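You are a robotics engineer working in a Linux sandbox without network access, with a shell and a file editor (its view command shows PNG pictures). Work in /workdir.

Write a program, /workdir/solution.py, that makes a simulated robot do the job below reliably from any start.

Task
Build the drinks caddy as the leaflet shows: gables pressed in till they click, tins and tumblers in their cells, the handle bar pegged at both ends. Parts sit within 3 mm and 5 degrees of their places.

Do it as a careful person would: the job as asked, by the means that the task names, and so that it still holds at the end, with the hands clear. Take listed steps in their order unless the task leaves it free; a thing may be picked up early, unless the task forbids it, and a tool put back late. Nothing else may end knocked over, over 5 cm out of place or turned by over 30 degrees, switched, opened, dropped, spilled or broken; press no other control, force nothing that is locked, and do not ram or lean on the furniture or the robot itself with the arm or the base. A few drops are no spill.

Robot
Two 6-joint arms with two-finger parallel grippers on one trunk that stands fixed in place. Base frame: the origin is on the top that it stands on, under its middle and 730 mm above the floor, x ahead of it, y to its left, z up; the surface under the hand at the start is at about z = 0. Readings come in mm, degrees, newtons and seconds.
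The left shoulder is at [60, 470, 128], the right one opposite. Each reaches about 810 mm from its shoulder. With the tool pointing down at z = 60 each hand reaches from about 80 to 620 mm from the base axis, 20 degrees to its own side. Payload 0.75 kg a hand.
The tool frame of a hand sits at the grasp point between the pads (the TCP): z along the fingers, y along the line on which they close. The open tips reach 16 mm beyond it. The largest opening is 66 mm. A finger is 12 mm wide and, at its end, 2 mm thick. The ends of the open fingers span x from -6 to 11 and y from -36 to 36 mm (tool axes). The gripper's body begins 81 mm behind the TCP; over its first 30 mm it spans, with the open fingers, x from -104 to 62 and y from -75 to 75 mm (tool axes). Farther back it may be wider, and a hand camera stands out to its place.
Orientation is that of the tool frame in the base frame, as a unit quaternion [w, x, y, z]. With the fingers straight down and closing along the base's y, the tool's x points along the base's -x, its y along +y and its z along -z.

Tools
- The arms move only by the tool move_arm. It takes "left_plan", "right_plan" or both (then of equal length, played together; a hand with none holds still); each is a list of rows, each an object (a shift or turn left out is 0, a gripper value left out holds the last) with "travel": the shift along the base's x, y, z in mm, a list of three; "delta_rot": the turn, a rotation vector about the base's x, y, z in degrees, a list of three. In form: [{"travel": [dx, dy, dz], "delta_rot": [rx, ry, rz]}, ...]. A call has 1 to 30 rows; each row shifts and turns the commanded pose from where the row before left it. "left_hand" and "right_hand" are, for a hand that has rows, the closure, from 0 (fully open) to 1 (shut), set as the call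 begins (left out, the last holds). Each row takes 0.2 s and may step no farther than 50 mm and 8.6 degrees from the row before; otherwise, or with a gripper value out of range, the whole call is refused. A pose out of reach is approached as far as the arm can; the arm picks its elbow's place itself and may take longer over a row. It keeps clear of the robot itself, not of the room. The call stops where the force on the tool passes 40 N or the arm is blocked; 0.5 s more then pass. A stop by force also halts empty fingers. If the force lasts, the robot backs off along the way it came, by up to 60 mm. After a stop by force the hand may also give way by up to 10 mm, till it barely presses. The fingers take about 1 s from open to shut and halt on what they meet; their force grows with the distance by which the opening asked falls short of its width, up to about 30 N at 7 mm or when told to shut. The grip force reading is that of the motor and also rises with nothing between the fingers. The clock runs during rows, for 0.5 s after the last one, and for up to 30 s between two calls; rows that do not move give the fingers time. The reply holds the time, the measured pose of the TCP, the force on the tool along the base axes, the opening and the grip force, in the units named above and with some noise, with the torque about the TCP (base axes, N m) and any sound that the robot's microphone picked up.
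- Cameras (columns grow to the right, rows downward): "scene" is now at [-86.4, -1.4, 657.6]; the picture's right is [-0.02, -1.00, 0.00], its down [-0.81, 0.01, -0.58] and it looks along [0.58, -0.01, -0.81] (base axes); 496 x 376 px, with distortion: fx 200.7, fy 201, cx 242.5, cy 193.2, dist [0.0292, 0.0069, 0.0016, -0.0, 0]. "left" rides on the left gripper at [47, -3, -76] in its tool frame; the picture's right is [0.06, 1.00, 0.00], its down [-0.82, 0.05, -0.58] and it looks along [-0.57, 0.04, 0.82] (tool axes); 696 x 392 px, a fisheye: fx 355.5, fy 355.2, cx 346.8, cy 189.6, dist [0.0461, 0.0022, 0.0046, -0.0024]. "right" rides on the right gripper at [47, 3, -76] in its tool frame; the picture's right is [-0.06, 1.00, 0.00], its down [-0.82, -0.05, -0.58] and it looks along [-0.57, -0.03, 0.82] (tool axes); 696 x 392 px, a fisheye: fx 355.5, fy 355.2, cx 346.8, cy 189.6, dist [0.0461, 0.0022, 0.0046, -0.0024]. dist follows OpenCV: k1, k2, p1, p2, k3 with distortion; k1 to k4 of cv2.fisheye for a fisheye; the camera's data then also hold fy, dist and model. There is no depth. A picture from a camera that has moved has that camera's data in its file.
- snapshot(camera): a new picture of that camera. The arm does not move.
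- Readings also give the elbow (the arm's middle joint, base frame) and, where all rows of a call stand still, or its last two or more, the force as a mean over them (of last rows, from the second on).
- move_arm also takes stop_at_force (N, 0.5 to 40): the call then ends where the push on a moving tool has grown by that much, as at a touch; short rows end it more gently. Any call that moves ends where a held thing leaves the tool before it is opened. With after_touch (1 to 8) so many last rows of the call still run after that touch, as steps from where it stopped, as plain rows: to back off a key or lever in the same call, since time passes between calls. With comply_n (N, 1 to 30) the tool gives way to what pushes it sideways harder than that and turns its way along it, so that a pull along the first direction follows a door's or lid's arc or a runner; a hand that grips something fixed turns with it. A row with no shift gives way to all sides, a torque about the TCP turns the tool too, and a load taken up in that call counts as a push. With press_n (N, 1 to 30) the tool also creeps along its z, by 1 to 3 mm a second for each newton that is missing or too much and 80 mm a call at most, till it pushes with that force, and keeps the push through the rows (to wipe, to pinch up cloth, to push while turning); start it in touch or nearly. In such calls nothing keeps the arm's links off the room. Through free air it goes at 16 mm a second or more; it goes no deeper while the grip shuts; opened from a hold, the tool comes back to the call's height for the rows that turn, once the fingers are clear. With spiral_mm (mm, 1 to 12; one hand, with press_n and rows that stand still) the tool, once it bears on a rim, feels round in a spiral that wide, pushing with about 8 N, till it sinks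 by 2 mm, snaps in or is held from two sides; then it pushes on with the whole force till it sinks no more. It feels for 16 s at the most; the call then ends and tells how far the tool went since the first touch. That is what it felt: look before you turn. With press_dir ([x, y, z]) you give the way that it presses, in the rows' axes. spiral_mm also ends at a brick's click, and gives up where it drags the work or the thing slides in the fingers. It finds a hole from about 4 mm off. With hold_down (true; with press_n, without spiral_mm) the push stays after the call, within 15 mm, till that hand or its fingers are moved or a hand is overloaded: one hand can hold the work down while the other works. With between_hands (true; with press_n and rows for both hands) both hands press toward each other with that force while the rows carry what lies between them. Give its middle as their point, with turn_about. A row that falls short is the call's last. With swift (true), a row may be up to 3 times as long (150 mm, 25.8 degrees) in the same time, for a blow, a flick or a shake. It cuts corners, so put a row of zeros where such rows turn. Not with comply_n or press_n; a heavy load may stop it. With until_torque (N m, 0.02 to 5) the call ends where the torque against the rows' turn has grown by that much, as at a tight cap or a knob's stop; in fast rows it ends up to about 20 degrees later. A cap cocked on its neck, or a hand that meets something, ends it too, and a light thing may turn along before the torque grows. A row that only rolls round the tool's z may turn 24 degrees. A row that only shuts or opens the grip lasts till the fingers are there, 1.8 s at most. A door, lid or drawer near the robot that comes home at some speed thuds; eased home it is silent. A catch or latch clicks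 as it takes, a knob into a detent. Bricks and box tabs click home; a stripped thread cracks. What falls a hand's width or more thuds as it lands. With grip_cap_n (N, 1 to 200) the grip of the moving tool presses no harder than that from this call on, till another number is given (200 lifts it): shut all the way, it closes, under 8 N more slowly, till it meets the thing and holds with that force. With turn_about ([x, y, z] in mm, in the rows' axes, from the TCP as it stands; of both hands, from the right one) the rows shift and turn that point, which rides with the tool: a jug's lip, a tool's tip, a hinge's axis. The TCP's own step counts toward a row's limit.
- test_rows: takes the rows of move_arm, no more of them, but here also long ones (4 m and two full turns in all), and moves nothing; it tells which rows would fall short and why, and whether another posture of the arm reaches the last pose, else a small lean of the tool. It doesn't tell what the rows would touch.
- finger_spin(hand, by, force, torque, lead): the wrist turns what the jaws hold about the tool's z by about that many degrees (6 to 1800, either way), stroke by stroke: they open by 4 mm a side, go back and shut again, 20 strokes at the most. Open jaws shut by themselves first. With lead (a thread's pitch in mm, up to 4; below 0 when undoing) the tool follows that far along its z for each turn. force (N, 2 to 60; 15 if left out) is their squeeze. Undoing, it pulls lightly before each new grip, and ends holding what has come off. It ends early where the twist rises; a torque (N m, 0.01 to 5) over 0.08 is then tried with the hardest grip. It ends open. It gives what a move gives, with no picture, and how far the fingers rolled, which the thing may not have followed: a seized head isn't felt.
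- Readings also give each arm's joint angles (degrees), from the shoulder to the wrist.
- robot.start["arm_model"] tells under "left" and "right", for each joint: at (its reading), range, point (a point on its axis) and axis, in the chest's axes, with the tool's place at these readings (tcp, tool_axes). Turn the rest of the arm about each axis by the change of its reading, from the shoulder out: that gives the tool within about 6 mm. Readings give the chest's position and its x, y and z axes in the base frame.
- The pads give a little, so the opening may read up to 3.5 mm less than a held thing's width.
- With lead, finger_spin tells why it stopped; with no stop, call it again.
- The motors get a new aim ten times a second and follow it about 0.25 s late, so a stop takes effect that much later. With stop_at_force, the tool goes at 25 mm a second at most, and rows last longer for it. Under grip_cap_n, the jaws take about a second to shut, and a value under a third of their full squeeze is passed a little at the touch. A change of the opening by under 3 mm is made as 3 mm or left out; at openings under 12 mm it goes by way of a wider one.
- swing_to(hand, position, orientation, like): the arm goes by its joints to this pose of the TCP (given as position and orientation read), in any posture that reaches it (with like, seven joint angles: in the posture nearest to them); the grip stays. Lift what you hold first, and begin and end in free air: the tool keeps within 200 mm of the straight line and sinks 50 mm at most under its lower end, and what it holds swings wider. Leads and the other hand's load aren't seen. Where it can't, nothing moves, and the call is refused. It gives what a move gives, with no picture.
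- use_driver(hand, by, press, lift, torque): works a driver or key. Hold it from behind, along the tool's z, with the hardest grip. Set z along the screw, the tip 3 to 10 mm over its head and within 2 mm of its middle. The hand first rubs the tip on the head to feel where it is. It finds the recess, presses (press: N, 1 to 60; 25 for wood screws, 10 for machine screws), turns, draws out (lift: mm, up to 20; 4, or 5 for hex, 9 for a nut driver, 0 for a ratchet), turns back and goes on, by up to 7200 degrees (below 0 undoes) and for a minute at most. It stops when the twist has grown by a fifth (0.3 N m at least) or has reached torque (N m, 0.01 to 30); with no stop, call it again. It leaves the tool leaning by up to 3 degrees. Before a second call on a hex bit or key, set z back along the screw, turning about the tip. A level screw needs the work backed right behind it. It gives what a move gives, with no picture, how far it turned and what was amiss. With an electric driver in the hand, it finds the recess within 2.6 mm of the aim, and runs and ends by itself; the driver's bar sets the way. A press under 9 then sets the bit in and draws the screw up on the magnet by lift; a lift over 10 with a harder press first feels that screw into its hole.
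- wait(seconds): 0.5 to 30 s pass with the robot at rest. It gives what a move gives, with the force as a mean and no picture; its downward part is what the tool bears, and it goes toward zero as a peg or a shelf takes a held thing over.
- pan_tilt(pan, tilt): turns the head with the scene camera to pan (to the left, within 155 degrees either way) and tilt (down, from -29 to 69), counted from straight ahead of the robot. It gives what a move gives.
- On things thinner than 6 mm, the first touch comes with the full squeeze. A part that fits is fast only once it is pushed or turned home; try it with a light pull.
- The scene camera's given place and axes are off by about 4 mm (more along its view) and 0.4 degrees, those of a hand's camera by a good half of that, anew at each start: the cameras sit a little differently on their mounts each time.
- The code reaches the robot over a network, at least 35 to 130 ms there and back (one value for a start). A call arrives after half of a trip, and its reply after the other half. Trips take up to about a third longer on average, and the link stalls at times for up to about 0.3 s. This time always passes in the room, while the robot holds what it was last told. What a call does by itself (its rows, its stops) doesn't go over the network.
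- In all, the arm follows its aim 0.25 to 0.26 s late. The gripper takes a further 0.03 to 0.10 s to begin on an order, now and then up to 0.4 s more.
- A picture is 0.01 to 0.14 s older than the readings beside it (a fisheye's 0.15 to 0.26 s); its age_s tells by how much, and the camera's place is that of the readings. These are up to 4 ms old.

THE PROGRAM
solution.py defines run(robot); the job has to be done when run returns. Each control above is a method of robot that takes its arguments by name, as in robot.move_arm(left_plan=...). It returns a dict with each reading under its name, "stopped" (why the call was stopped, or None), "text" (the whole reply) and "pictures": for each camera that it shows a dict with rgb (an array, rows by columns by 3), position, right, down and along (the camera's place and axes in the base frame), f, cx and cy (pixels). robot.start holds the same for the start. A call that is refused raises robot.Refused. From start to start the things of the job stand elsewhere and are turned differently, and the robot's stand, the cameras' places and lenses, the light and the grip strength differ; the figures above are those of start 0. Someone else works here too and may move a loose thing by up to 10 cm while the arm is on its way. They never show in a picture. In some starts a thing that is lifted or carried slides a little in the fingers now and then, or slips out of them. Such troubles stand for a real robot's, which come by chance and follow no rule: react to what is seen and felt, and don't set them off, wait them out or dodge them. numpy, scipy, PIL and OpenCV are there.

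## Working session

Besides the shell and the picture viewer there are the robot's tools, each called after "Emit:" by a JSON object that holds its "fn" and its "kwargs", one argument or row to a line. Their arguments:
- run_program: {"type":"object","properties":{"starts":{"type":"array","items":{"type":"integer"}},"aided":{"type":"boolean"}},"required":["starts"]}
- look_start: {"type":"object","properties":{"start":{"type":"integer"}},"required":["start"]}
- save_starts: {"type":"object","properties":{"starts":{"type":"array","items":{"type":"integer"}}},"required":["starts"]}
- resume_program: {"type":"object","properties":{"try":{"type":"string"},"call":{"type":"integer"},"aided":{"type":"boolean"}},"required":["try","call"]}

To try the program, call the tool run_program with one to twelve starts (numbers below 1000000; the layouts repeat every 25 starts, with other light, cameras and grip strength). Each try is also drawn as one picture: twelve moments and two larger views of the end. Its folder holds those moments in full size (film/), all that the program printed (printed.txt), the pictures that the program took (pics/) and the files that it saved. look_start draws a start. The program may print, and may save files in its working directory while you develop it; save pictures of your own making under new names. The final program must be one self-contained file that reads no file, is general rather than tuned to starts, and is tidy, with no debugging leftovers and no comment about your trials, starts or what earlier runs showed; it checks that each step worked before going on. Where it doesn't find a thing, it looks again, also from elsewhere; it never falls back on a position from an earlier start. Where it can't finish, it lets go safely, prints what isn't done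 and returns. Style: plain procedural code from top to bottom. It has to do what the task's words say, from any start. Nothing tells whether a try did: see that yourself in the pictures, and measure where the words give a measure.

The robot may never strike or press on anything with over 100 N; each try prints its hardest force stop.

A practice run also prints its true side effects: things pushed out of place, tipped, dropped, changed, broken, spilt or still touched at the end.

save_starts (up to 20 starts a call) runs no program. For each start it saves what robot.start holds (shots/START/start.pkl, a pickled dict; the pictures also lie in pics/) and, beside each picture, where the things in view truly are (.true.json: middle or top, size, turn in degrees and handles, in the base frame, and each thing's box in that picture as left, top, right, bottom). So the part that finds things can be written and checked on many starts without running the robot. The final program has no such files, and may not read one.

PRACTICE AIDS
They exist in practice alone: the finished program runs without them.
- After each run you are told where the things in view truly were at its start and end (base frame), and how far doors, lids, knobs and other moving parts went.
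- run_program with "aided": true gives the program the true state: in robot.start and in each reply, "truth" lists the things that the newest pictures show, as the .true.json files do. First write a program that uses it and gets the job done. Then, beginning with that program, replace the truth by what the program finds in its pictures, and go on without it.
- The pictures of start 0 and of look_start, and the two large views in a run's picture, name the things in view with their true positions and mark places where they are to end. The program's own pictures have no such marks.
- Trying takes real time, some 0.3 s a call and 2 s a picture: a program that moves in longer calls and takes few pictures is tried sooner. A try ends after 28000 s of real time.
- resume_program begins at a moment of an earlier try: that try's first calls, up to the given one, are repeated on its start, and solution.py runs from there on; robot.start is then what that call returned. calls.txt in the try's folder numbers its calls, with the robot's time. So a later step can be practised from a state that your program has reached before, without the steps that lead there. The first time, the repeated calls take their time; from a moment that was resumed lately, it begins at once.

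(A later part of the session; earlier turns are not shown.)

View /workdir/v/fs.png

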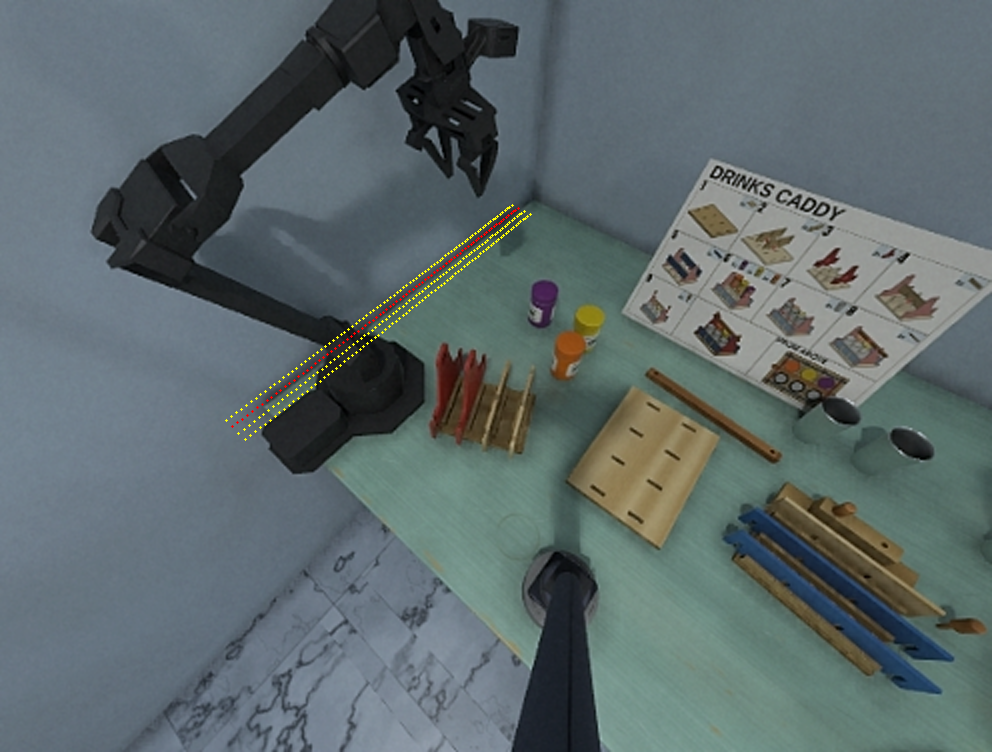

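```bash
cd /workdir && wc -l src/*.py dev/*.py && cat src/a_base.py src/b_shapes.py
```

```text
   163 src/a_base.py
   156 src/b_shapes.py
   317 src/c_vision.py
   279 src/d_motion.py
   168 src/e_looking.py
    80 src/f_finding.py
   255 src/g_planning.py
   159 src/h_handling.py
    22 src/k_job.py
     6 dev/build.py
    38 dev/cal1.py
    18 dev/cal2.py
    36 dev/cal3.py
    18 dev/cal4.py
    16 dev/cal5.py
    28 dev/cal6.py
    29 dev/cam0.py
    32 dev/dbg.py
    50 dev/exp.py
    24 dev/fr1.py
    20 dev/fr2.py
    10 dev/fs.py
    29 dev/geo1.py
    16 dev/geo2.py
    56 dev/hook.py
     5 dev/id1.py
    18 dev/id2.py
    27 dev/id3.py
    11 dev/jl.py
    38 dev/kin.py
    90 dev/ov.py
    11 dev/sh.py
    18 dev/tips.py
    29 dev/x1.py
    39 dev/x2.py
    19 dev/x3.py
  2330 total
"""Builds the drinks caddy. Lengths are in mm, angles in degrees, poses are 4 x 4 matrices."""
import functools
import itertools
import math
from types import SimpleNamespace as Record

import cv2
import numpy as np
from scipy import ndimage
from scipy.optimize import least_squares
from scipy.spatial import ConvexHull
from scipy.spatial.transform import Rotation

HANDS = ("left", "right")
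OTHER = {"left": "right", "right": "left"}
UP = np.array([0.0, 0.0, 1.0])
DOWN = np.diag([-1.0, 1.0, -1.0])


class Trouble(Exception):
    """A step did not work."""


# ---------------------------------------------------------------- poses

def rx(a):
    c, s = math.cos(math.radians(a)), math.sin(math.radians(a))
    return np.array([[1, 0, 0], [0, c, -s], [0, s, c]])


def ry(a):
    c, s = math.cos(math.radians(a)), math.sin(math.radians(a))
    return np.array([[c, 0, s], [0, 1, 0], [-s, 0, c]])


def rz(a):
    c, s = math.cos(math.radians(a)), math.sin(math.radians(a))
    return np.array([[c, -s, 0], [s, c, 0], [0, 0, 1]])


def turn(vector):
    return cv2.Rodrigues(np.radians(np.asarray(vector, float)))[0]


def turn_vector(R):
    return Rotation.from_matrix(R).as_rotvec(degrees=True)


def pose(p=(0, 0, 0), R=None):
    T = np.eye(4)
    T[:3, 3] = p
    if R is not None:
        T[:3, :3] = R
    return T


def twist(x):
    return pose(x[:3], turn(x[3:6]))


def inverse(T):
    return np.linalg.inv(T)


def apply(T, points):
    return np.asarray(points, float) @ T[:3, :3].T + T[:3, 3]


def shifted(T, by):
    return pose(T[:3, 3] + by, T[:3, :3])


def gap(A, B):
    """Shift and turn, in base axes, that lead from pose A to pose B."""
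    return np.r_[B[:3, 3] - A[:3, 3], turn_vector(B[:3, :3] @ A[:3, :3].T)]


def moved(T, step):
    return pose(T[:3, 3] + step[:3], turn(step[3:]) @ T[:3, :3])


def norm(v):
    return float(np.linalg.norm(v))


def unit(v):
    return v / np.maximum(np.linalg.norm(v, axis=-1, keepdims=True), 1e-9)


def heading(v):
    return math.degrees(math.atan2(v[1], v[0]))


def wrap(angle, period=360):
    return (angle + period / 2) % period - period / 2


def lean(T):
    return math.degrees(math.acos(min(1.0, max(-1.0, T[2, 2]))))


# ---------------------------------------------------------------- the arms' geometry

SHOULDER = {"left": np.array([60.0, 470.0, 128.0]), "right": np.array([60.0, -470.0, 128.0])}
ELBOW = np.array([59.55, 0.0, 300.0])
FOREARM, WRIST_TO_TCP = 300.0, 199.8
JOINT_SIGNS = {"left": np.array([-1, 1, 1, -1, 1, -1]), "right": np.ones(6)}
JOINT_LOW = np.array([-170, -99, 27, -168, 8, -168])
JOINT_HIGH = np.array([170, 65, 170, 168, 122, 168])


def chain(hand, q):
    """The tool's pose, and a point on and the direction of each joint's axis."""
    R0 = rz(q[0])
    R1 = R0 @ ry(q[1])
    R2 = R1 @ ry(q[2])
    R3 = R2 @ rz(q[3])
    R5 = R3 @ ry(q[4]) @ rz(q[5])
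    shoulder = SHOULDER[hand]
    elbow = shoulder + R1 @ ELBOW
    wrist = elbow + FOREARM * R2[:, 2]
    points = np.array([shoulder, shoulder, elbow, wrist, wrist, wrist])
    axes = np.array([UP, R0[:, 1], R0[:, 1], R2[:, 2], R3[:, 1], R5[:, 2]])
    return pose(wrist + WRIST_TO_TCP * R5[:, 2], R5), points, axes


def forward(hand, q):
    return chain(hand, q)[0]


def jacobian(hand, q):
    """The tool's shift and turn for one degree of each joint."""
    T, points, axes = chain(hand, q)
    return np.hstack([np.radians(np.cross(axes, T[:3, 3] - points)), axes]).T


def solve_joints(hand, T):
    """Joint angles for tool poses, elbow up; beyond the arm's length the elbow is past its limit."""
    x, y, z = np.moveaxis(T[..., :3, 3] - WRIST_TO_TCP * T[..., :3, 2] - SHOULDER[hand], -1, 0)
    upper, kink = norm(ELBOW), math.atan2(ELBOW[0], ELBOW[2])
    bend = np.arccos(np.clip((x * x + y * y + z * z - upper ** 2 - FOREARM ** 2) / (2 * upper * FOREARM), -1, 1))
    swing = np.arctan2(y, x)
    raised = np.arctan2(np.hypot(x, y), z) - np.arctan2(FOREARM * np.sin(bend), upper + FOREARM * np.cos(bend))
    c0, s0, c, s = np.cos(swing), np.sin(swing), np.cos(raised + bend), np.sin(raised + bend)
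    M = np.stack([c0 * c, s0 * c, -s, -s0, c0, 0 * s, c0 * s, s0 * s, c], -1).reshape(x.shape + (3, 3)) @ T[..., :3, :3]
    return np.degrees(np.stack([swing, raised - kink, bend + kink, np.arctan2(M[..., 1, 2], M[..., 0, 2]),
                                np.arccos(M[..., 2, 2].clip(-1, 1)), np.arctan2(M[..., 2, 1], -M[..., 2, 0])], -1))


def spare_of(q):
    """How many degrees the joints have left before their limits."""
    return np.minimum(q - JOINT_LOW, JOINT_HIGH - q).min(-1)


def read_joints(hand, reading):
    """Joint angles as the motors tell them, sharpened by the finer position reading."""
    q = np.array(reading[hand + "_joint angles"])[[0, 1, 3, 4, 5, 6]] * JOINT_SIGNS[hand]
    w, x, y, z = reading[hand + "_orientation"]
    T = pose(reading[hand + "_position"], Rotation.from_quat([x, y, z, w]).as_matrix())
    weights = np.array([8, 8, 8, 20, 20, 20.0])
    A = np.vstack([jacobian(hand, q) * weights[:, None], 20 * np.eye(6)])
    b = np.r_[gap(forward(hand, q), T) * weights, np.zeros(6)]
    return q + np.linalg.lstsq(A, b, rcond=None)[0]


# ---------------------------------------------------------------- shapes
#
# A shape is a union of convex pieces. It has marks along its outer edges: a point, the edge's
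# direction and the normals of the two faces that meet there.

def box(x0, x1, y0, y1, z0, z1):
    return np.array(list(itertools.product((x0, x1), (y0, y1), (z0, z1))), float)


def slab(*corners):
    """A piece of 6 mm board, from its outline in x and z."""
    return np.array([[x, y, z] for x, z in corners for y in (-3, 3)], float)


def round_piece(*rings, sides=24):
    """A turned piece, from radii and heights."""
    angles = np.arange(sides) * 2 * math.pi / sides
    return np.array([[r * math.cos(a), r * math.sin(a), z] for r, z in rings for a in angles])


def depth_in(shape, points):
    """How far points lie outside a shape (near corners, somewhat less); negative inside."""
    heights = points @ shape.planes[:, :3].T + shape.planes[:, 3]
    return np.maximum.reduceat(heights, shape.firsts, axis=1).min(1)


def make_shape(colour, pieces, spacing=5.0):
    planes, firsts, marks = [], [], []
    for corners in pieces:
        hull = ConvexHull(corners)
        firsts.append(len(planes))
        planes += list(hull.equations[np.unique(hull.equations.round(4) + 0, axis=0, return_index=True)[1]])
        for i, j in itertools.product(range(len(hull.simplices)) if spacing else (), range(3)):
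            one, two = hull.equations[i, :3], hull.equations[hull.neighbors[i, j], :3]
            if i < hull.neighbors[i, j] and one @ two < 0.9999:
                a, b = corners[np.delete(hull.simplices[i], j)]
                count = max(1, round(norm(b - a) / spacing))
                marks += [[a + (b - a) * (k + 0.5) / count, unit(b - a), one, two] for k in range(count)]
    corners = np.vstack(pieces)
    shape = Record(colour=colour, planes=np.array(planes), firsts=np.array(firsts), corners=corners,
                   low=corners.min(0), high=corners.max(0))
    point, along, one, two = np.array(marks).reshape(-1, 4, 3).transpose(1, 0, 2)
    cosine = (one * two).sum(1, keepdims=True)
    probes = (one + two, 0.5 * one - unit(two - cosine * one), 0.5 * two - unit(one - cosine * two))
    keep = np.all([depth_in(shape, point + 0.2 * probe) > 0 for probe in probes], axis=0)
    shape.marks, shape.along, shape.one, shape.two = point[keep], along[keep], one[keep], two[keep]
    return shape


def notched(length, notches, from_top):
    """A 50 mm board with half-laps."""
    root, rim, lead = (25, 50, 46) if from_top else (25, 0, 4)
    pieces = [box(-length / 2, length / 2, -3, 3, root, 50 - rim)]
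    ends = [-length / 2] + [x + side * 3.3 for x in notches for side in (-1, 1)] + [length / 2]
    for a, b in zip(ends[::2], ends[1::2]):
        cut_a, cut_b = 1.7 * (a > ends[0]), 1.7 * (b < ends[-1])
        pieces.append(slab((a, root), (b, root), (a, lead), (b, lead), (a + cut_a, rim), (b - cut_b, rim)))
    return pieces


def floor_pieces():
    strips = [box(-117, 117, a, b, -12, 0) for a, b in ((-83, -45.3), (-20.7, 20.7), (45.3, 83))]
    ends = [-117] + [x + side * 3.3 for x in (-99, -33, 33, 99) for side in (-1, 1)] + [117]
    return strips + [box(a, b, y - 12.3, y + 12.3, -12, 0) for a, b in zip(ends[::2], ends[1::2]) for y in (-33, 33)]


def cheeks(length, slots):
    return [box(-length / 2, length / 2, y + side * 3.6, y + side * 8.8, 10, 30) for y in slots for side in (-1, 1)]


HOLE_HEIGHT = 128.0
TABS = [box(x - 12, x + 12, -3, 3, -11, 0) for x in (-33, 33)]
NECK = [slab((-40, 50), (40, 50), (-21, 119.5), (21, 119.5)),
        box(-21, -8.5, -3, 3, 119.5, 136.5), box(8.5, 21, -3, 3, 119.5, 136.5),
        slab((-21, 136.5), (21, 136.5), (-21, 139), (21, 139), (-13, 147), (13, 147))]
PLATE_SLOTS = (-67.5, -22.5, 22.5, 67.5)
RAIL_SLOTS = (0, -45, -90)
BAR_SECTIONS = ((-126, 6), (-122, 8), (122, 8), (126, 6))
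SHAPES = {
    "floor": make_shape("wood", floor_pieces()),
    "divider": make_shape("wood", notched(162, (-66, 0, 66), True) + TABS),
    "gable": make_shape("red", notched(162, (-66, 66), True) + TABS + NECK),
    "middle rail": make_shape("wood", notched(190, (-33, 33), False)),
    "side rail": make_shape("blue", notched(230, (-99, -33, 33, 99), False)),
    "bar": make_shape("brown", [np.vstack([box(x, x, -r, r, -r, r)[:4] for x, r in BAR_SECTIONS])]),
    "peg": make_shape("brown", [round_piece((8, 4), (8, 24), (6, 26), sides=16),
                                round_piece((2, -26), (3, -22), (3, 4), sides=16)], 3.0),
    "orange tin": make_shape("orange", [round_piece((26.5, 0), (26.5, 88))]),
    "lemon tin": make_shape("yellow", [round_piece((26.5, 0), (26.5, 88))]),
    "berry tin": make_shape("purple", [round_piece((26.5, 0), (26.5, 88))]),
    "tumbler": make_shape("steel", [round_piece((22, 0), (26.8, 84))]),
    "plate rack": make_shape("wood", [box(-60, 60, -82.5, 82.5, 0, 10)] + cheeks(110, PLATE_SLOTS), 8.0),
    "rail rack": make_shape("wood", [box(-90, 90, -105, 65, 0, 10), box(-50, 50, 37.5, 62.5, 10, 40)]
                            + cheeks(170, RAIL_SLOTS), 8.0),
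}
MOUTH = make_shape("steel", [round_piece((25.5, 83.5), (25.5, 84))])
LIDS = {kind: make_shape(SHAPES[kind].colour, [round_piece((26.5, 64), (26.5, 88))])
        for kind in ("orange tin", "lemon tin", "berry tin")}
TELLING = dict(LIDS, tumbler=MOUTH)
FINGER = np.array([[x, y, z] for xs, ys, z in (((-4, 9), (0, 2.5), 16.5), ((-17, 19), (0, 15), -22),
                                               ((-29, 30), (4, 25), -52), ((-29, 30), (4, 25), -70))
                   for x in xs for y in ys], float)
FINGERS = [make_shape("dark", [FINGER * [1, side, 1]], 8.0) for side in (-1, 1)]
FINGERTIP = np.vstack([box(-1.56, 8.36, -0.07, 1.77, 15.6, 15.6), box(-11.6, 13.85, 2.72, 13.88, -12, -12)])[::2]
FINGERTIPS = [make_shape("black", [FINGERTIP * [1, side, 1]], 1.0) for side in (-1, 1)]
PALM = make_shape("dark", [box(-32, 32, -77, 77, -118, -68), box(30, 64, -14, 14, -92, -70),
                           box(-106, -30, -24, 24, -138, -82), box(-38, 38, -38, 38, -200, -118)], 12.0)


def new_body(kind, T=None, shape=None):
    return Record(kind=kind, shape=shape or SHAPES[kind], T=T)


def finger_bodies(T, opening, shapes):
    return [new_body("finger", T @ pose([0, side * opening / 2, 0]), shape) for side, shape in zip((-1, 1), shapes)]


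def gripper_bodies(T, opening):
    return finger_bodies(T, opening, FINGERS) + [new_body("palm", T, PALM)]


def cast(bodies, eye, rays):
    """For each ray: how far it gets, the number of the body that it meets (-1 for none) and the normal there."""
    reach, met, normals = np.full(len(rays), 1e4), np.full(len(rays), -1), np.tile(UP, (len(rays), 1))
    for number, body in enumerate(bodies):
        shape = body.shape
        origin, local = apply(inverse(body.T), eye), rays @ body.T[:3, :3] + 1e-9
        low, high = (shape.low - origin) / local, (shape.high - origin) / local
        near = np.flatnonzero(np.maximum(np.minimum(low, high).max(1), 0) < np.maximum(low, high).min(1))
        if not len(near):
            continue
        slopes = local[near] @ shape.planes[:, :3].T
        crossings = -(shape.planes[:, :3] @ origin + shape.planes[:, 3]) / slopes
        entries = np.where(slopes < 0, crossings, -1e6)
        enter = np.maximum.reduceat(entries, shape.firsts, axis=1)
        leave = np.minimum.reduceat(np.where(slopes > 0, crossings, 1e6), shape.firsts, axis=1)
        first = np.where((enter < leave) & (enter > 0), enter, 1e6).min(1)
        hit = first < reach[near]
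        faces = np.abs(entries[hit] - first[hit, None]).argmin(1)
        reach[near[hit]], met[near[hit]] = first[hit], number
        normals[near[hit]] = shape.planes[faces, :3] @ body.T[:3, :3].T
    return reach, met, normals


def link_body(a, b, radius):
    way = unit(b - a)
    side = unit(np.cross(way, [0.1, 0.2, 1]))
    T = pose(a, np.array([side, np.cross(way, side), way]).T)
    return new_body("link", T, link_shape(round(norm(b - a)), radius))


@functools.cache
def link_shape(length, radius):
    return make_shape("dark", [round_piece((radius, -radius), (radius, length + radius), sides=8)], 0)
```

```bash
cd /workdir && cat src/c_vision.py
```

```text
# ---------------------------------------------------------------- pictures

def project(view, points):
    """Pixels of points in the base frame."""
    x, y, z = np.moveaxis((points - view.T[:3, 3]) @ view.T[:3, :3], -1, 0)
    k = view.dist
    if view.fisheye:
        r = np.hypot(x, y) + 1e-9
        t = np.arctan2(r, z)
        scale = t * np.polyval([k[3], k[2], k[1], k[0], 1], t * t) / r
        a, b = x * scale, y * scale
    else:
        x, y = (x / np.maximum(z, 1)).clip(-2, 2), (y / np.maximum(z, 1)).clip(-2, 2)
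        rr = x * x + y * y
        scale = np.polyval([k[4], k[1], k[0], 1], rr)
        a = x * scale + 2 * k[2] * x * y + k[3] * (rr + 2 * x * x)
        b = y * scale + 2 * k[3] * x * y + k[2] * (rr + 2 * y * y)
    return np.stack([a, b], -1) * view.focus + view.centre


def rays_through(view, pixels):
    K = np.array([[view.focus[0], 0, view.centre[0]], [0, view.focus[1], view.centre[1]], [0, 0, 1]])
    undistort = cv2.fisheye.undistortPoints if view.fisheye else cv2.undistortPoints
    flat = undistort(np.asarray(pixels, float).reshape(-1, 1, 2), K, view.dist)[:, 0]
    return unit(np.c_[flat, np.ones(len(flat))]) @ view.T[:3, :3].T


def given_pose(picture):
    u, _, v = np.linalg.svd(np.array([picture["right"], picture["down"], picture["along"]]).T)
    return pose(picture["position"], u @ v)


def new_view(camera, picture, T, screens):
    """A picture with its camera's pose and the parts of the robot that screen things in it."""
    return Record(camera=camera, T=T, screens=screens, rgb=picture["rgb"].astype(np.float32),
                  focus=np.array([picture["f"], picture["fy"]]), centre=np.array([picture["cx"], picture["cy"]]),
                  dist=np.array(picture["dist"], float), fisheye=picture["model"] == "fisheye")


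def in_picture(view, pixels, border=0):
    return ((pixels > border) & (pixels < np.array(view.rgb.shape[1::-1]) - 1 - border)).all(-1)


def sample(image, pixels):
    flat = pixels.reshape(len(pixels), -1, 2).astype(np.float32)
    values = cv2.remap(image, flat, None, cv2.INTER_LINEAR, borderMode=cv2.BORDER_REPLICATE)
    return values.reshape(pixels.shape[:-1] + image.shape[2:])


def hue_of(rgb):
    """Red and blue against green, which shade leaves about the same."""
    logs = np.log(rgb + 6)
    return logs[..., ::2] - logs[..., 1:2]


HUES = {"table": (-0.23, -0.07), "wood": (0.13, -0.44), "brown": (0.34, -0.56), "red": (0.9, -0.2),
        "blue": (-0.5, 0.36), "orange": (0.6, -0.95), "yellow": (0.06, -1.3), "purple": (0.5, 0.66)}


def likeness(rgb, colour):
    """From 0 to 1: how well pixels agree with a material."""
    if colour == "black":
        return 1 / (1 + (rgb[..., 1] / 50) ** 4)
    if colour == "steel":
        tolerance = 0.06 + 0.16 / (1 + (rgb[..., 1:2] / 60) ** 8)
        spread = (((hue_of(rgb) - (-0.02, 0.03)) / tolerance) ** 2).sum(-1)
        return 1 / (1 + (spread / 4) ** 2) / (1 + (rgb[..., 1] / 95) ** 6)
    usual = np.array(HUES[colour])
    size, way = norm(usual), unit(usual)
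    miss = hue_of(rgb) - usual
    along = miss @ way
    spread = (along / np.where(along > 0, 0.4 * size, 0.24 * size)) ** 2
    spread += (miss @ [-way[1], way[0]] / (0.04 + 0.07 * size)) ** 2
    return 1 / (1 + (spread / 4) ** 2)


def table_gains(view, bodies):
    """The gains that give the bare table its usual hue; None where too little of it shows."""
    height, width = view.rgb.shape[:2]
    pixels = np.stack(np.meshgrid(np.arange(6, width, 12), np.arange(6, height, 12)), -1).reshape(-1, 2)
    rays = rays_through(view, pixels)
    ground = view.T[:3, 3] - rays * view.T[2, 3] / np.minimum(rays[:, 2:], -1e-3)
    rgb = sample(cv2.blur(view.rgb, (5, 5)), pixels)
    bare = (ground[:, 0] > 60) & (ground[:, 0] < 500) & (np.abs(ground[:, 1]) < 420)
    bare &= (cast(bodies + view.screens, view.T[:3, 3], rays)[1] < 0) & (rgb[:, 1] > 55) & (rgb[:, 1] < 230)
    bare &= np.linalg.norm(hue_of(rgb) - HUES["table"], axis=1) < 0.22
    if bare.sum() < 40:
        return None
    red, blue = np.exp(1.06 * (HUES["table"] - np.median(hue_of(rgb[bare]), axis=0)))
    return np.array([red, 1, blue], np.float32) * 120 / np.median(rgb[bare, 1])


# ---------------------------------------------------------------- fitting shapes to edges

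def freedom(spread, bodies=(), views=(), frame=None):
    """A way in which some bodies and cameras may be off together: three shifts and three turns in a frame."""
    frame = (list(bodies) + list(views))[0].T if frame is None else frame
    return Record(spread=np.array(spread, float), bodies=list(bodies), views=list(views), frame=frame.copy())


def among(thing, things):
    return any(thing is other for other in things)


def visible_marks(view, body, scene):
    """The body's edge marks that should show in a picture, and what should lie on their two sides."""
    shape, R, eye = body.shape, body.T[:3, :3], view.T[:3, 3]
    points = apply(body.T, shape.marks)
    distance = np.linalg.norm(points - eye, axis=1)
    sight = (points - eye) / distance[:, None]
    one, two = shape.one @ R.T, shape.two @ R.T
    front_one, front_two = (one * sight).sum(1) < 0, (two * sight).sum(1) < 0
    across = np.cross(sight, shape.along @ R.T)
    pixels = project(view, points)
    keep = np.where((one * two).sum(1) > 0.9, front_one != front_two, front_one | front_two)
    keep &= in_picture(view, pixels, 4) & (np.linalg.norm(across, axis=1) > 0.25) & (sight @ view.T[:3, 2] > 0.3)
    keep = np.flatnonzero(keep)
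    keep = keep[np.unique(pixels[keep] // 3, axis=0, return_index=True)[1]]
    if len(keep) < 3:
        return None
    points, distance, sight, across = points[keep], distance[keep], sight[keep], unit(across[keep])
    across *= np.sign((across * (one + two)[keep]).sum(1))[:, None]
    aside = across * 1.2 / view.focus[0]
    reach, met, normals = cast(scene, eye, unit(np.vstack([sight - aside, sight + aside])))
    reach, met, normals = reach.reshape(2, -1), met.reshape(2, -1), normals.reshape(2, -1, 3)
    colours = np.array([other.shape.colour for other in scene] + ["table"])[met]
    flush = (colours[0] == colours[1]) & ((normals[0] * normals[1]).sum(1) > 0.95) & (np.abs(reach[0] - reach[1]) < 4)
    keep = (met[0] == [other is body for other in scene].index(True)) & ~flush & (colours[1] != "dark")
    keep &= (reach.min(0) > distance - 3 - 0.03 * distance)
    if keep.sum() < 3:
        return None
    return Record(view=view, body=body, points=points[keep], across=across[keep] * distance[keep, None] / view.focus[0],
                  along=np.cross(sight, across)[keep] * distance[keep, None] / view.focus[0],
                  same=(colours[0] == colours[1])[keep], lit=(normals[0, :, 2] - normals[1, :, 2])[keep])


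def find_edges(marks, reach):
    """Adds to each mark the three likeliest edges on a line across it: offsets in pixels, and weights."""
    view, colour = marks.view, marks.body.shape.colour
    pixels = project(view, marks.points)
    tangent = unit(project(view, marks.points + marks.along) - pixels)
    marks.normal = tangent[:, ::-1] * [1, -1]
    marks.normal *= np.sign((marks.normal * (project(view, marks.points + marks.across) - pixels)).sum(1))[:, None]
    offsets = np.arange(-reach - 3, reach + 3.1, 0.5)
    lines = pixels[:, None] + marks.normal[:, None] * offsets[:, None]
    rgb = np.mean([sample(view.rgb, lines + k * tangent[:, None]) for k in (-1.2, 0, 1.2)], axis=0)
    slope = np.linalg.norm(ndimage.gaussian_filter1d(rgb, 1.3, axis=1, order=1), axis=2)
    before, here, after = slope[:, 4:-6], slope[:, 5:-5], slope[:, 6:-4]
    inner, outer = rgb[:, 1:-9], rgb[:, 9:-1]
    contrast = here / (12 + (inner + outer).mean(2) / 2)
    weights = ((here > before) & (here >= after)) * contrast ** 2 / (contrast ** 2 + 0.04 ** 2)
    brighter = np.tanh(5 * np.log((inner.sum(2) + 20) / (outer.sum(2) + 20)))
    shading = 0.5 + 0.5 * brighter * np.tanh(3 * marks.lit + 0.6)[:, None]
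    own = likeness(rgb, colour)
    weights *= (0.03 + own[:, 1:-9]) * np.where(marks.same[:, None], shading, 1 - 0.9 * own[:, 9:-1])
    weights *= in_picture(view, lines[:, 5:-5], 2)
    best = np.argsort(-weights, axis=1)[:, :3]
    fine = offsets[5:-5] + (0.25 * (before - after) / np.minimum(before - 2 * here + after, -1e-6)).clip(-0.3, 0.3)
    marks.offsets, marks.weights = np.take_along_axis(fine, best, 1), np.take_along_axis(weights, best, 1)
    return marks


def edge_slopes(marks, freedoms):
    """How many pixels each mark moves across its edge for each usual error of the freedoms."""
    pixels = project(marks.view, marks.points)
    pull = np.stack([((project(marks.view, marks.points + 0.1 * axis) - pixels) * marks.normal).sum(1) * 10
                     for axis in np.eye(3)], 1)
    blocks = []
    for free in freedoms:
        R, sign = free.frame[:3, :3], among(marks.body, free.bodies) - among(marks.view, free.views)
        lever = np.radians(np.cross(marks.points - free.frame[:3, 3], pull))
        blocks.append(sign * np.hstack([pull @ R, lever @ R]) * free.spread)
    return np.hstack(blocks)


def best_step(slopes, offsets, weights, so_far, reach):
    """The errors that lay most marks on edges, and the information on them."""
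    def shares(x, blur):
        miss = offsets - (x @ slopes.T)[..., None]
        return weights * np.exp(-0.5 * (miss / blur) ** 2)

    def merit(x, blur):
        return 0.3 * np.log(0.1 + shares(x, blur).sum(-1)).sum(-1) - 0.5 * ((x + so_far) ** 2).sum(-1)

    def climb(x, blurs):
        for blur in blurs:
            share = shares(x, blur)
            share /= 0.1 + share.sum(1, keepdims=True)
            scale = 0.3 / blur ** 2
            information = scale * (slopes.T * share.sum(1)) @ slopes + np.eye(len(x))
            x = np.linalg.solve(information, scale * slopes.T @ (share * offsets).sum(1) - so_far)
        return x, information

    blurs = list(np.geomspace(max(reach / 4, 1), 0.6, 7)) + [0.6] * 2
    starts = [np.zeros(len(so_far))]
    if reach > 5:
        ways = np.linalg.svd(slopes, full_matrices=False)
        spans = np.minimum(1.3, 0.45 * reach * math.sqrt(len(slopes)) / (ways.S[:4] + 1e-9))
        tries = np.random.default_rng(0).normal(size=(400, len(spans))) * spans @ ways.Vh[:4]
        starts += list(tries[np.argsort(-merit(tries, blurs[0]))[:8]])
    return max((climb(x, blurs) for x in starts), key=lambda found: merit(found[0], 0.8))


def fit(views, bodies, scene, freedoms, reaches=(12, 4, 3)):
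    """Moves bodies and cameras, within the freedoms, till the edges agree with the pictures."""
    so_far, information, found = np.zeros(6 * len(freedoms)), np.eye(6 * len(freedoms)), []
    for reach in reaches:
        found = [visible_marks(view, body, scene + view.screens) for view in views for body in bodies]
        found = [find_edges(marks, reach) for marks in found if marks]
        if not found:
            break
        slopes = [edge_slopes(marks, freedoms) for marks in found]
        step, information = best_step(np.vstack(slopes), np.vstack([marks.offsets for marks in found]),
                                      np.vstack([marks.weights for marks in found]), so_far, reach)
        so_far += step
        for marks, slope in zip(found, slopes):
            marks.hits = ((np.abs(marks.offsets - (slope @ step)[:, None]) < 1.1) & (marks.weights > 0.15)).any(1)
        for free, errors in zip(freedoms, step.reshape(-1, 6)):
            change = free.frame @ twist(errors * free.spread) @ inverse(free.frame)
            for thing in free.bodies + free.views + [part for view in free.views for part in view.screens]:
                thing.T = change @ thing.T
            free.frame = change @ free.frame
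    doubts = np.sqrt(np.diag(np.linalg.inv(information))).reshape(-1, 6) * [free.spread for free in freedoms]
    return Record(marks=found, information=information, errors=so_far.reshape(-1, 6), doubts=doubts)


def support(result, body):
    """The share of a body's expected edges that the pictures showed."""
    hits = [marks.hits for marks in result.marks if marks.body is body]
    return sum(hit.sum() for hit in hits) / (sum(len(hit) for hit in hits) + 5)


# ---------------------------------------------------------------- searching by colour

def screened(view, bodies, step=4):
    """The pixels in which those bodies or the robot show."""
    height, width = view.rgb.shape[:2]
    pixels = np.stack(np.meshgrid(np.arange(0, width, step), np.arange(0, height, step)), -1) + (step - 1) / 2
    met = cast(bodies + view.screens, view.T[:3, 3], rays_through(view, pixels))[1].reshape(pixels.shape[:2])
    return np.kron(met >= 0, np.ones((step, step), bool))[:height, :width]


def colour_map(view, colour, hidden):
    """Per pixel: above zero for the colour, below for any other, and zero where nothing can be told."""
    image = (likeness(cv2.GaussianBlur(view.rgb, (0, 0), 0.7), colour) - 0.4).astype(np.float32)
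    image[hidden] = image[[0, -1]] = image[:, [0, -1]] = 0
    return image


def agreement(view, image, marks, poses, width):
    """For each pose: how well marks have their colour on the inside and, on the outline, not on the outside."""
    points, along, one, two = (np.einsum("nij,mj->nmi", poses[:, :3, :3], part) for part in marks)
    points = points + poses[:, None, :3, 3]
    sight = points - view.T[:3, 3]
    across = np.cross(sight, along)
    across = unit(across * np.sign((across * (one + two)).sum(-1, keepdims=True)))
    outline = (one * sight).sum(-1) * (two * sight).sum(-1) < 0
    inner = sample(image, project(view, points - np.where(outline[..., None], across * width, (one + two) * 1.5)))
    outer = sample(image, project(view, points + across * width))
    return inner.mean(1) - 0.7 * (outer * outline).sum(1) / (outline.sum(1) + 2)


def hunt(views, parts, low, high, known=(), resting=True, count=1):
    """Poses, best first and with their merits, at which a group of parts would explain the pictures.

    The parts are bodies posed in the group's frame; low and high bound the space that is searched.
    A resting group stands on the table; any other may lie anyhow."""
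    random = np.random.default_rng(1)
    hidden = [screened(view, list(known)) for view in views]
    layers = []
    for colour in dict.fromkeys(part.shape.colour for part in parts):
        marks = np.hstack([[apply(part.T, part.shape.marks)]
                           + [way @ part.T[:3, :3].T for way in (part.shape.along, part.shape.one, part.shape.two)]
                           for part in parts if part.shape.colour == colour])
        layers.append((marks[:, random.permutation(marks.shape[1])[:130]],
                       [colour_map(view, colour, mask) for view, mask in zip(views, hidden)]))
    marks, images = layers[0]
    size = norm(np.ptp(marks[0], axis=0))
    spots = random.uniform(low, high, (300, 200, 3))
    votes = np.array([sample(image, project(view, spots)) for view, image in zip(views, images)])
    seeds = spots[(votes.min(0) > -0.1) & (votes.sum(0) > 0.15 * min(2, len(views)))]
    if not len(seeds):
        return []

    def merits(poses, blur):
        total = 0
        for layer_marks, layer_images in layers:
            for view, image in zip(views, layer_images):
                grain = norm(poses[0, :3, 3] - view.T[:3, 3]) / view.focus[0]
                soft = cv2.GaussianBlur(image, (0, 0), max(0.3, blur / grain))
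                total = total + agreement(view, soft, layer_marks, poses, max(2.5, grain, blur))
        return total / len(layers) / len(views)

    free = np.array([1, 1, 0, 0, 0, 1] if resting else [1] * 6)
    poses = np.tile(np.eye(4), (1200, 1, 1))
    poses[:, :3, :3] = Rotation.from_rotvec(random.uniform(-math.pi, math.pi, (1200, 3)) * free[3:]).as_matrix()
    anchors = np.einsum("nij,nj->ni", poses[:, :3, :3], random.choice(marks[0], 1200))
    poses[:, :3, 3] = (random.choice(seeds, 1200) - anchors) * free[:3]
    scores = merits(poses, size / 30)
    for stride, kept in zip(np.geomspace(0.1, 0.008, 9), (60, 50, 40, 30, 24, 18, 14, 12, 12)):
        poses = poses[apart(poses, scores, size * (stride if count == 1 else 0.3))[:kept]].repeat(16, 0)
        steps = random.normal(size=(len(poses), 6)) * free * stride * (np.arange(len(poses)) % 16 > 0)[:, None]
        poses[:, :3, :3] = Rotation.from_rotvec(steps[:, 3:] * 2.5).as_matrix() @ poses[:, :3, :3]
        poses[:, :3, 3] += steps[:, :3] * size
        scores = merits(poses, size * stride / 3)
    return [(poses[i], scores[i]) for i in apart(poses, scores, size / 3)[:count]]


def apart(poses, scores, distance):
    """The numbers of the best poses, leaving out those near a better one."""
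    left, chosen = np.argsort(-scores), []
    while len(left) and len(chosen) < 60:
        chosen.append(left[0])
        left = left[np.linalg.norm(poses[left, :3, 3] - poses[left[0], :3, 3], axis=1) > distance]
    return chosen
```

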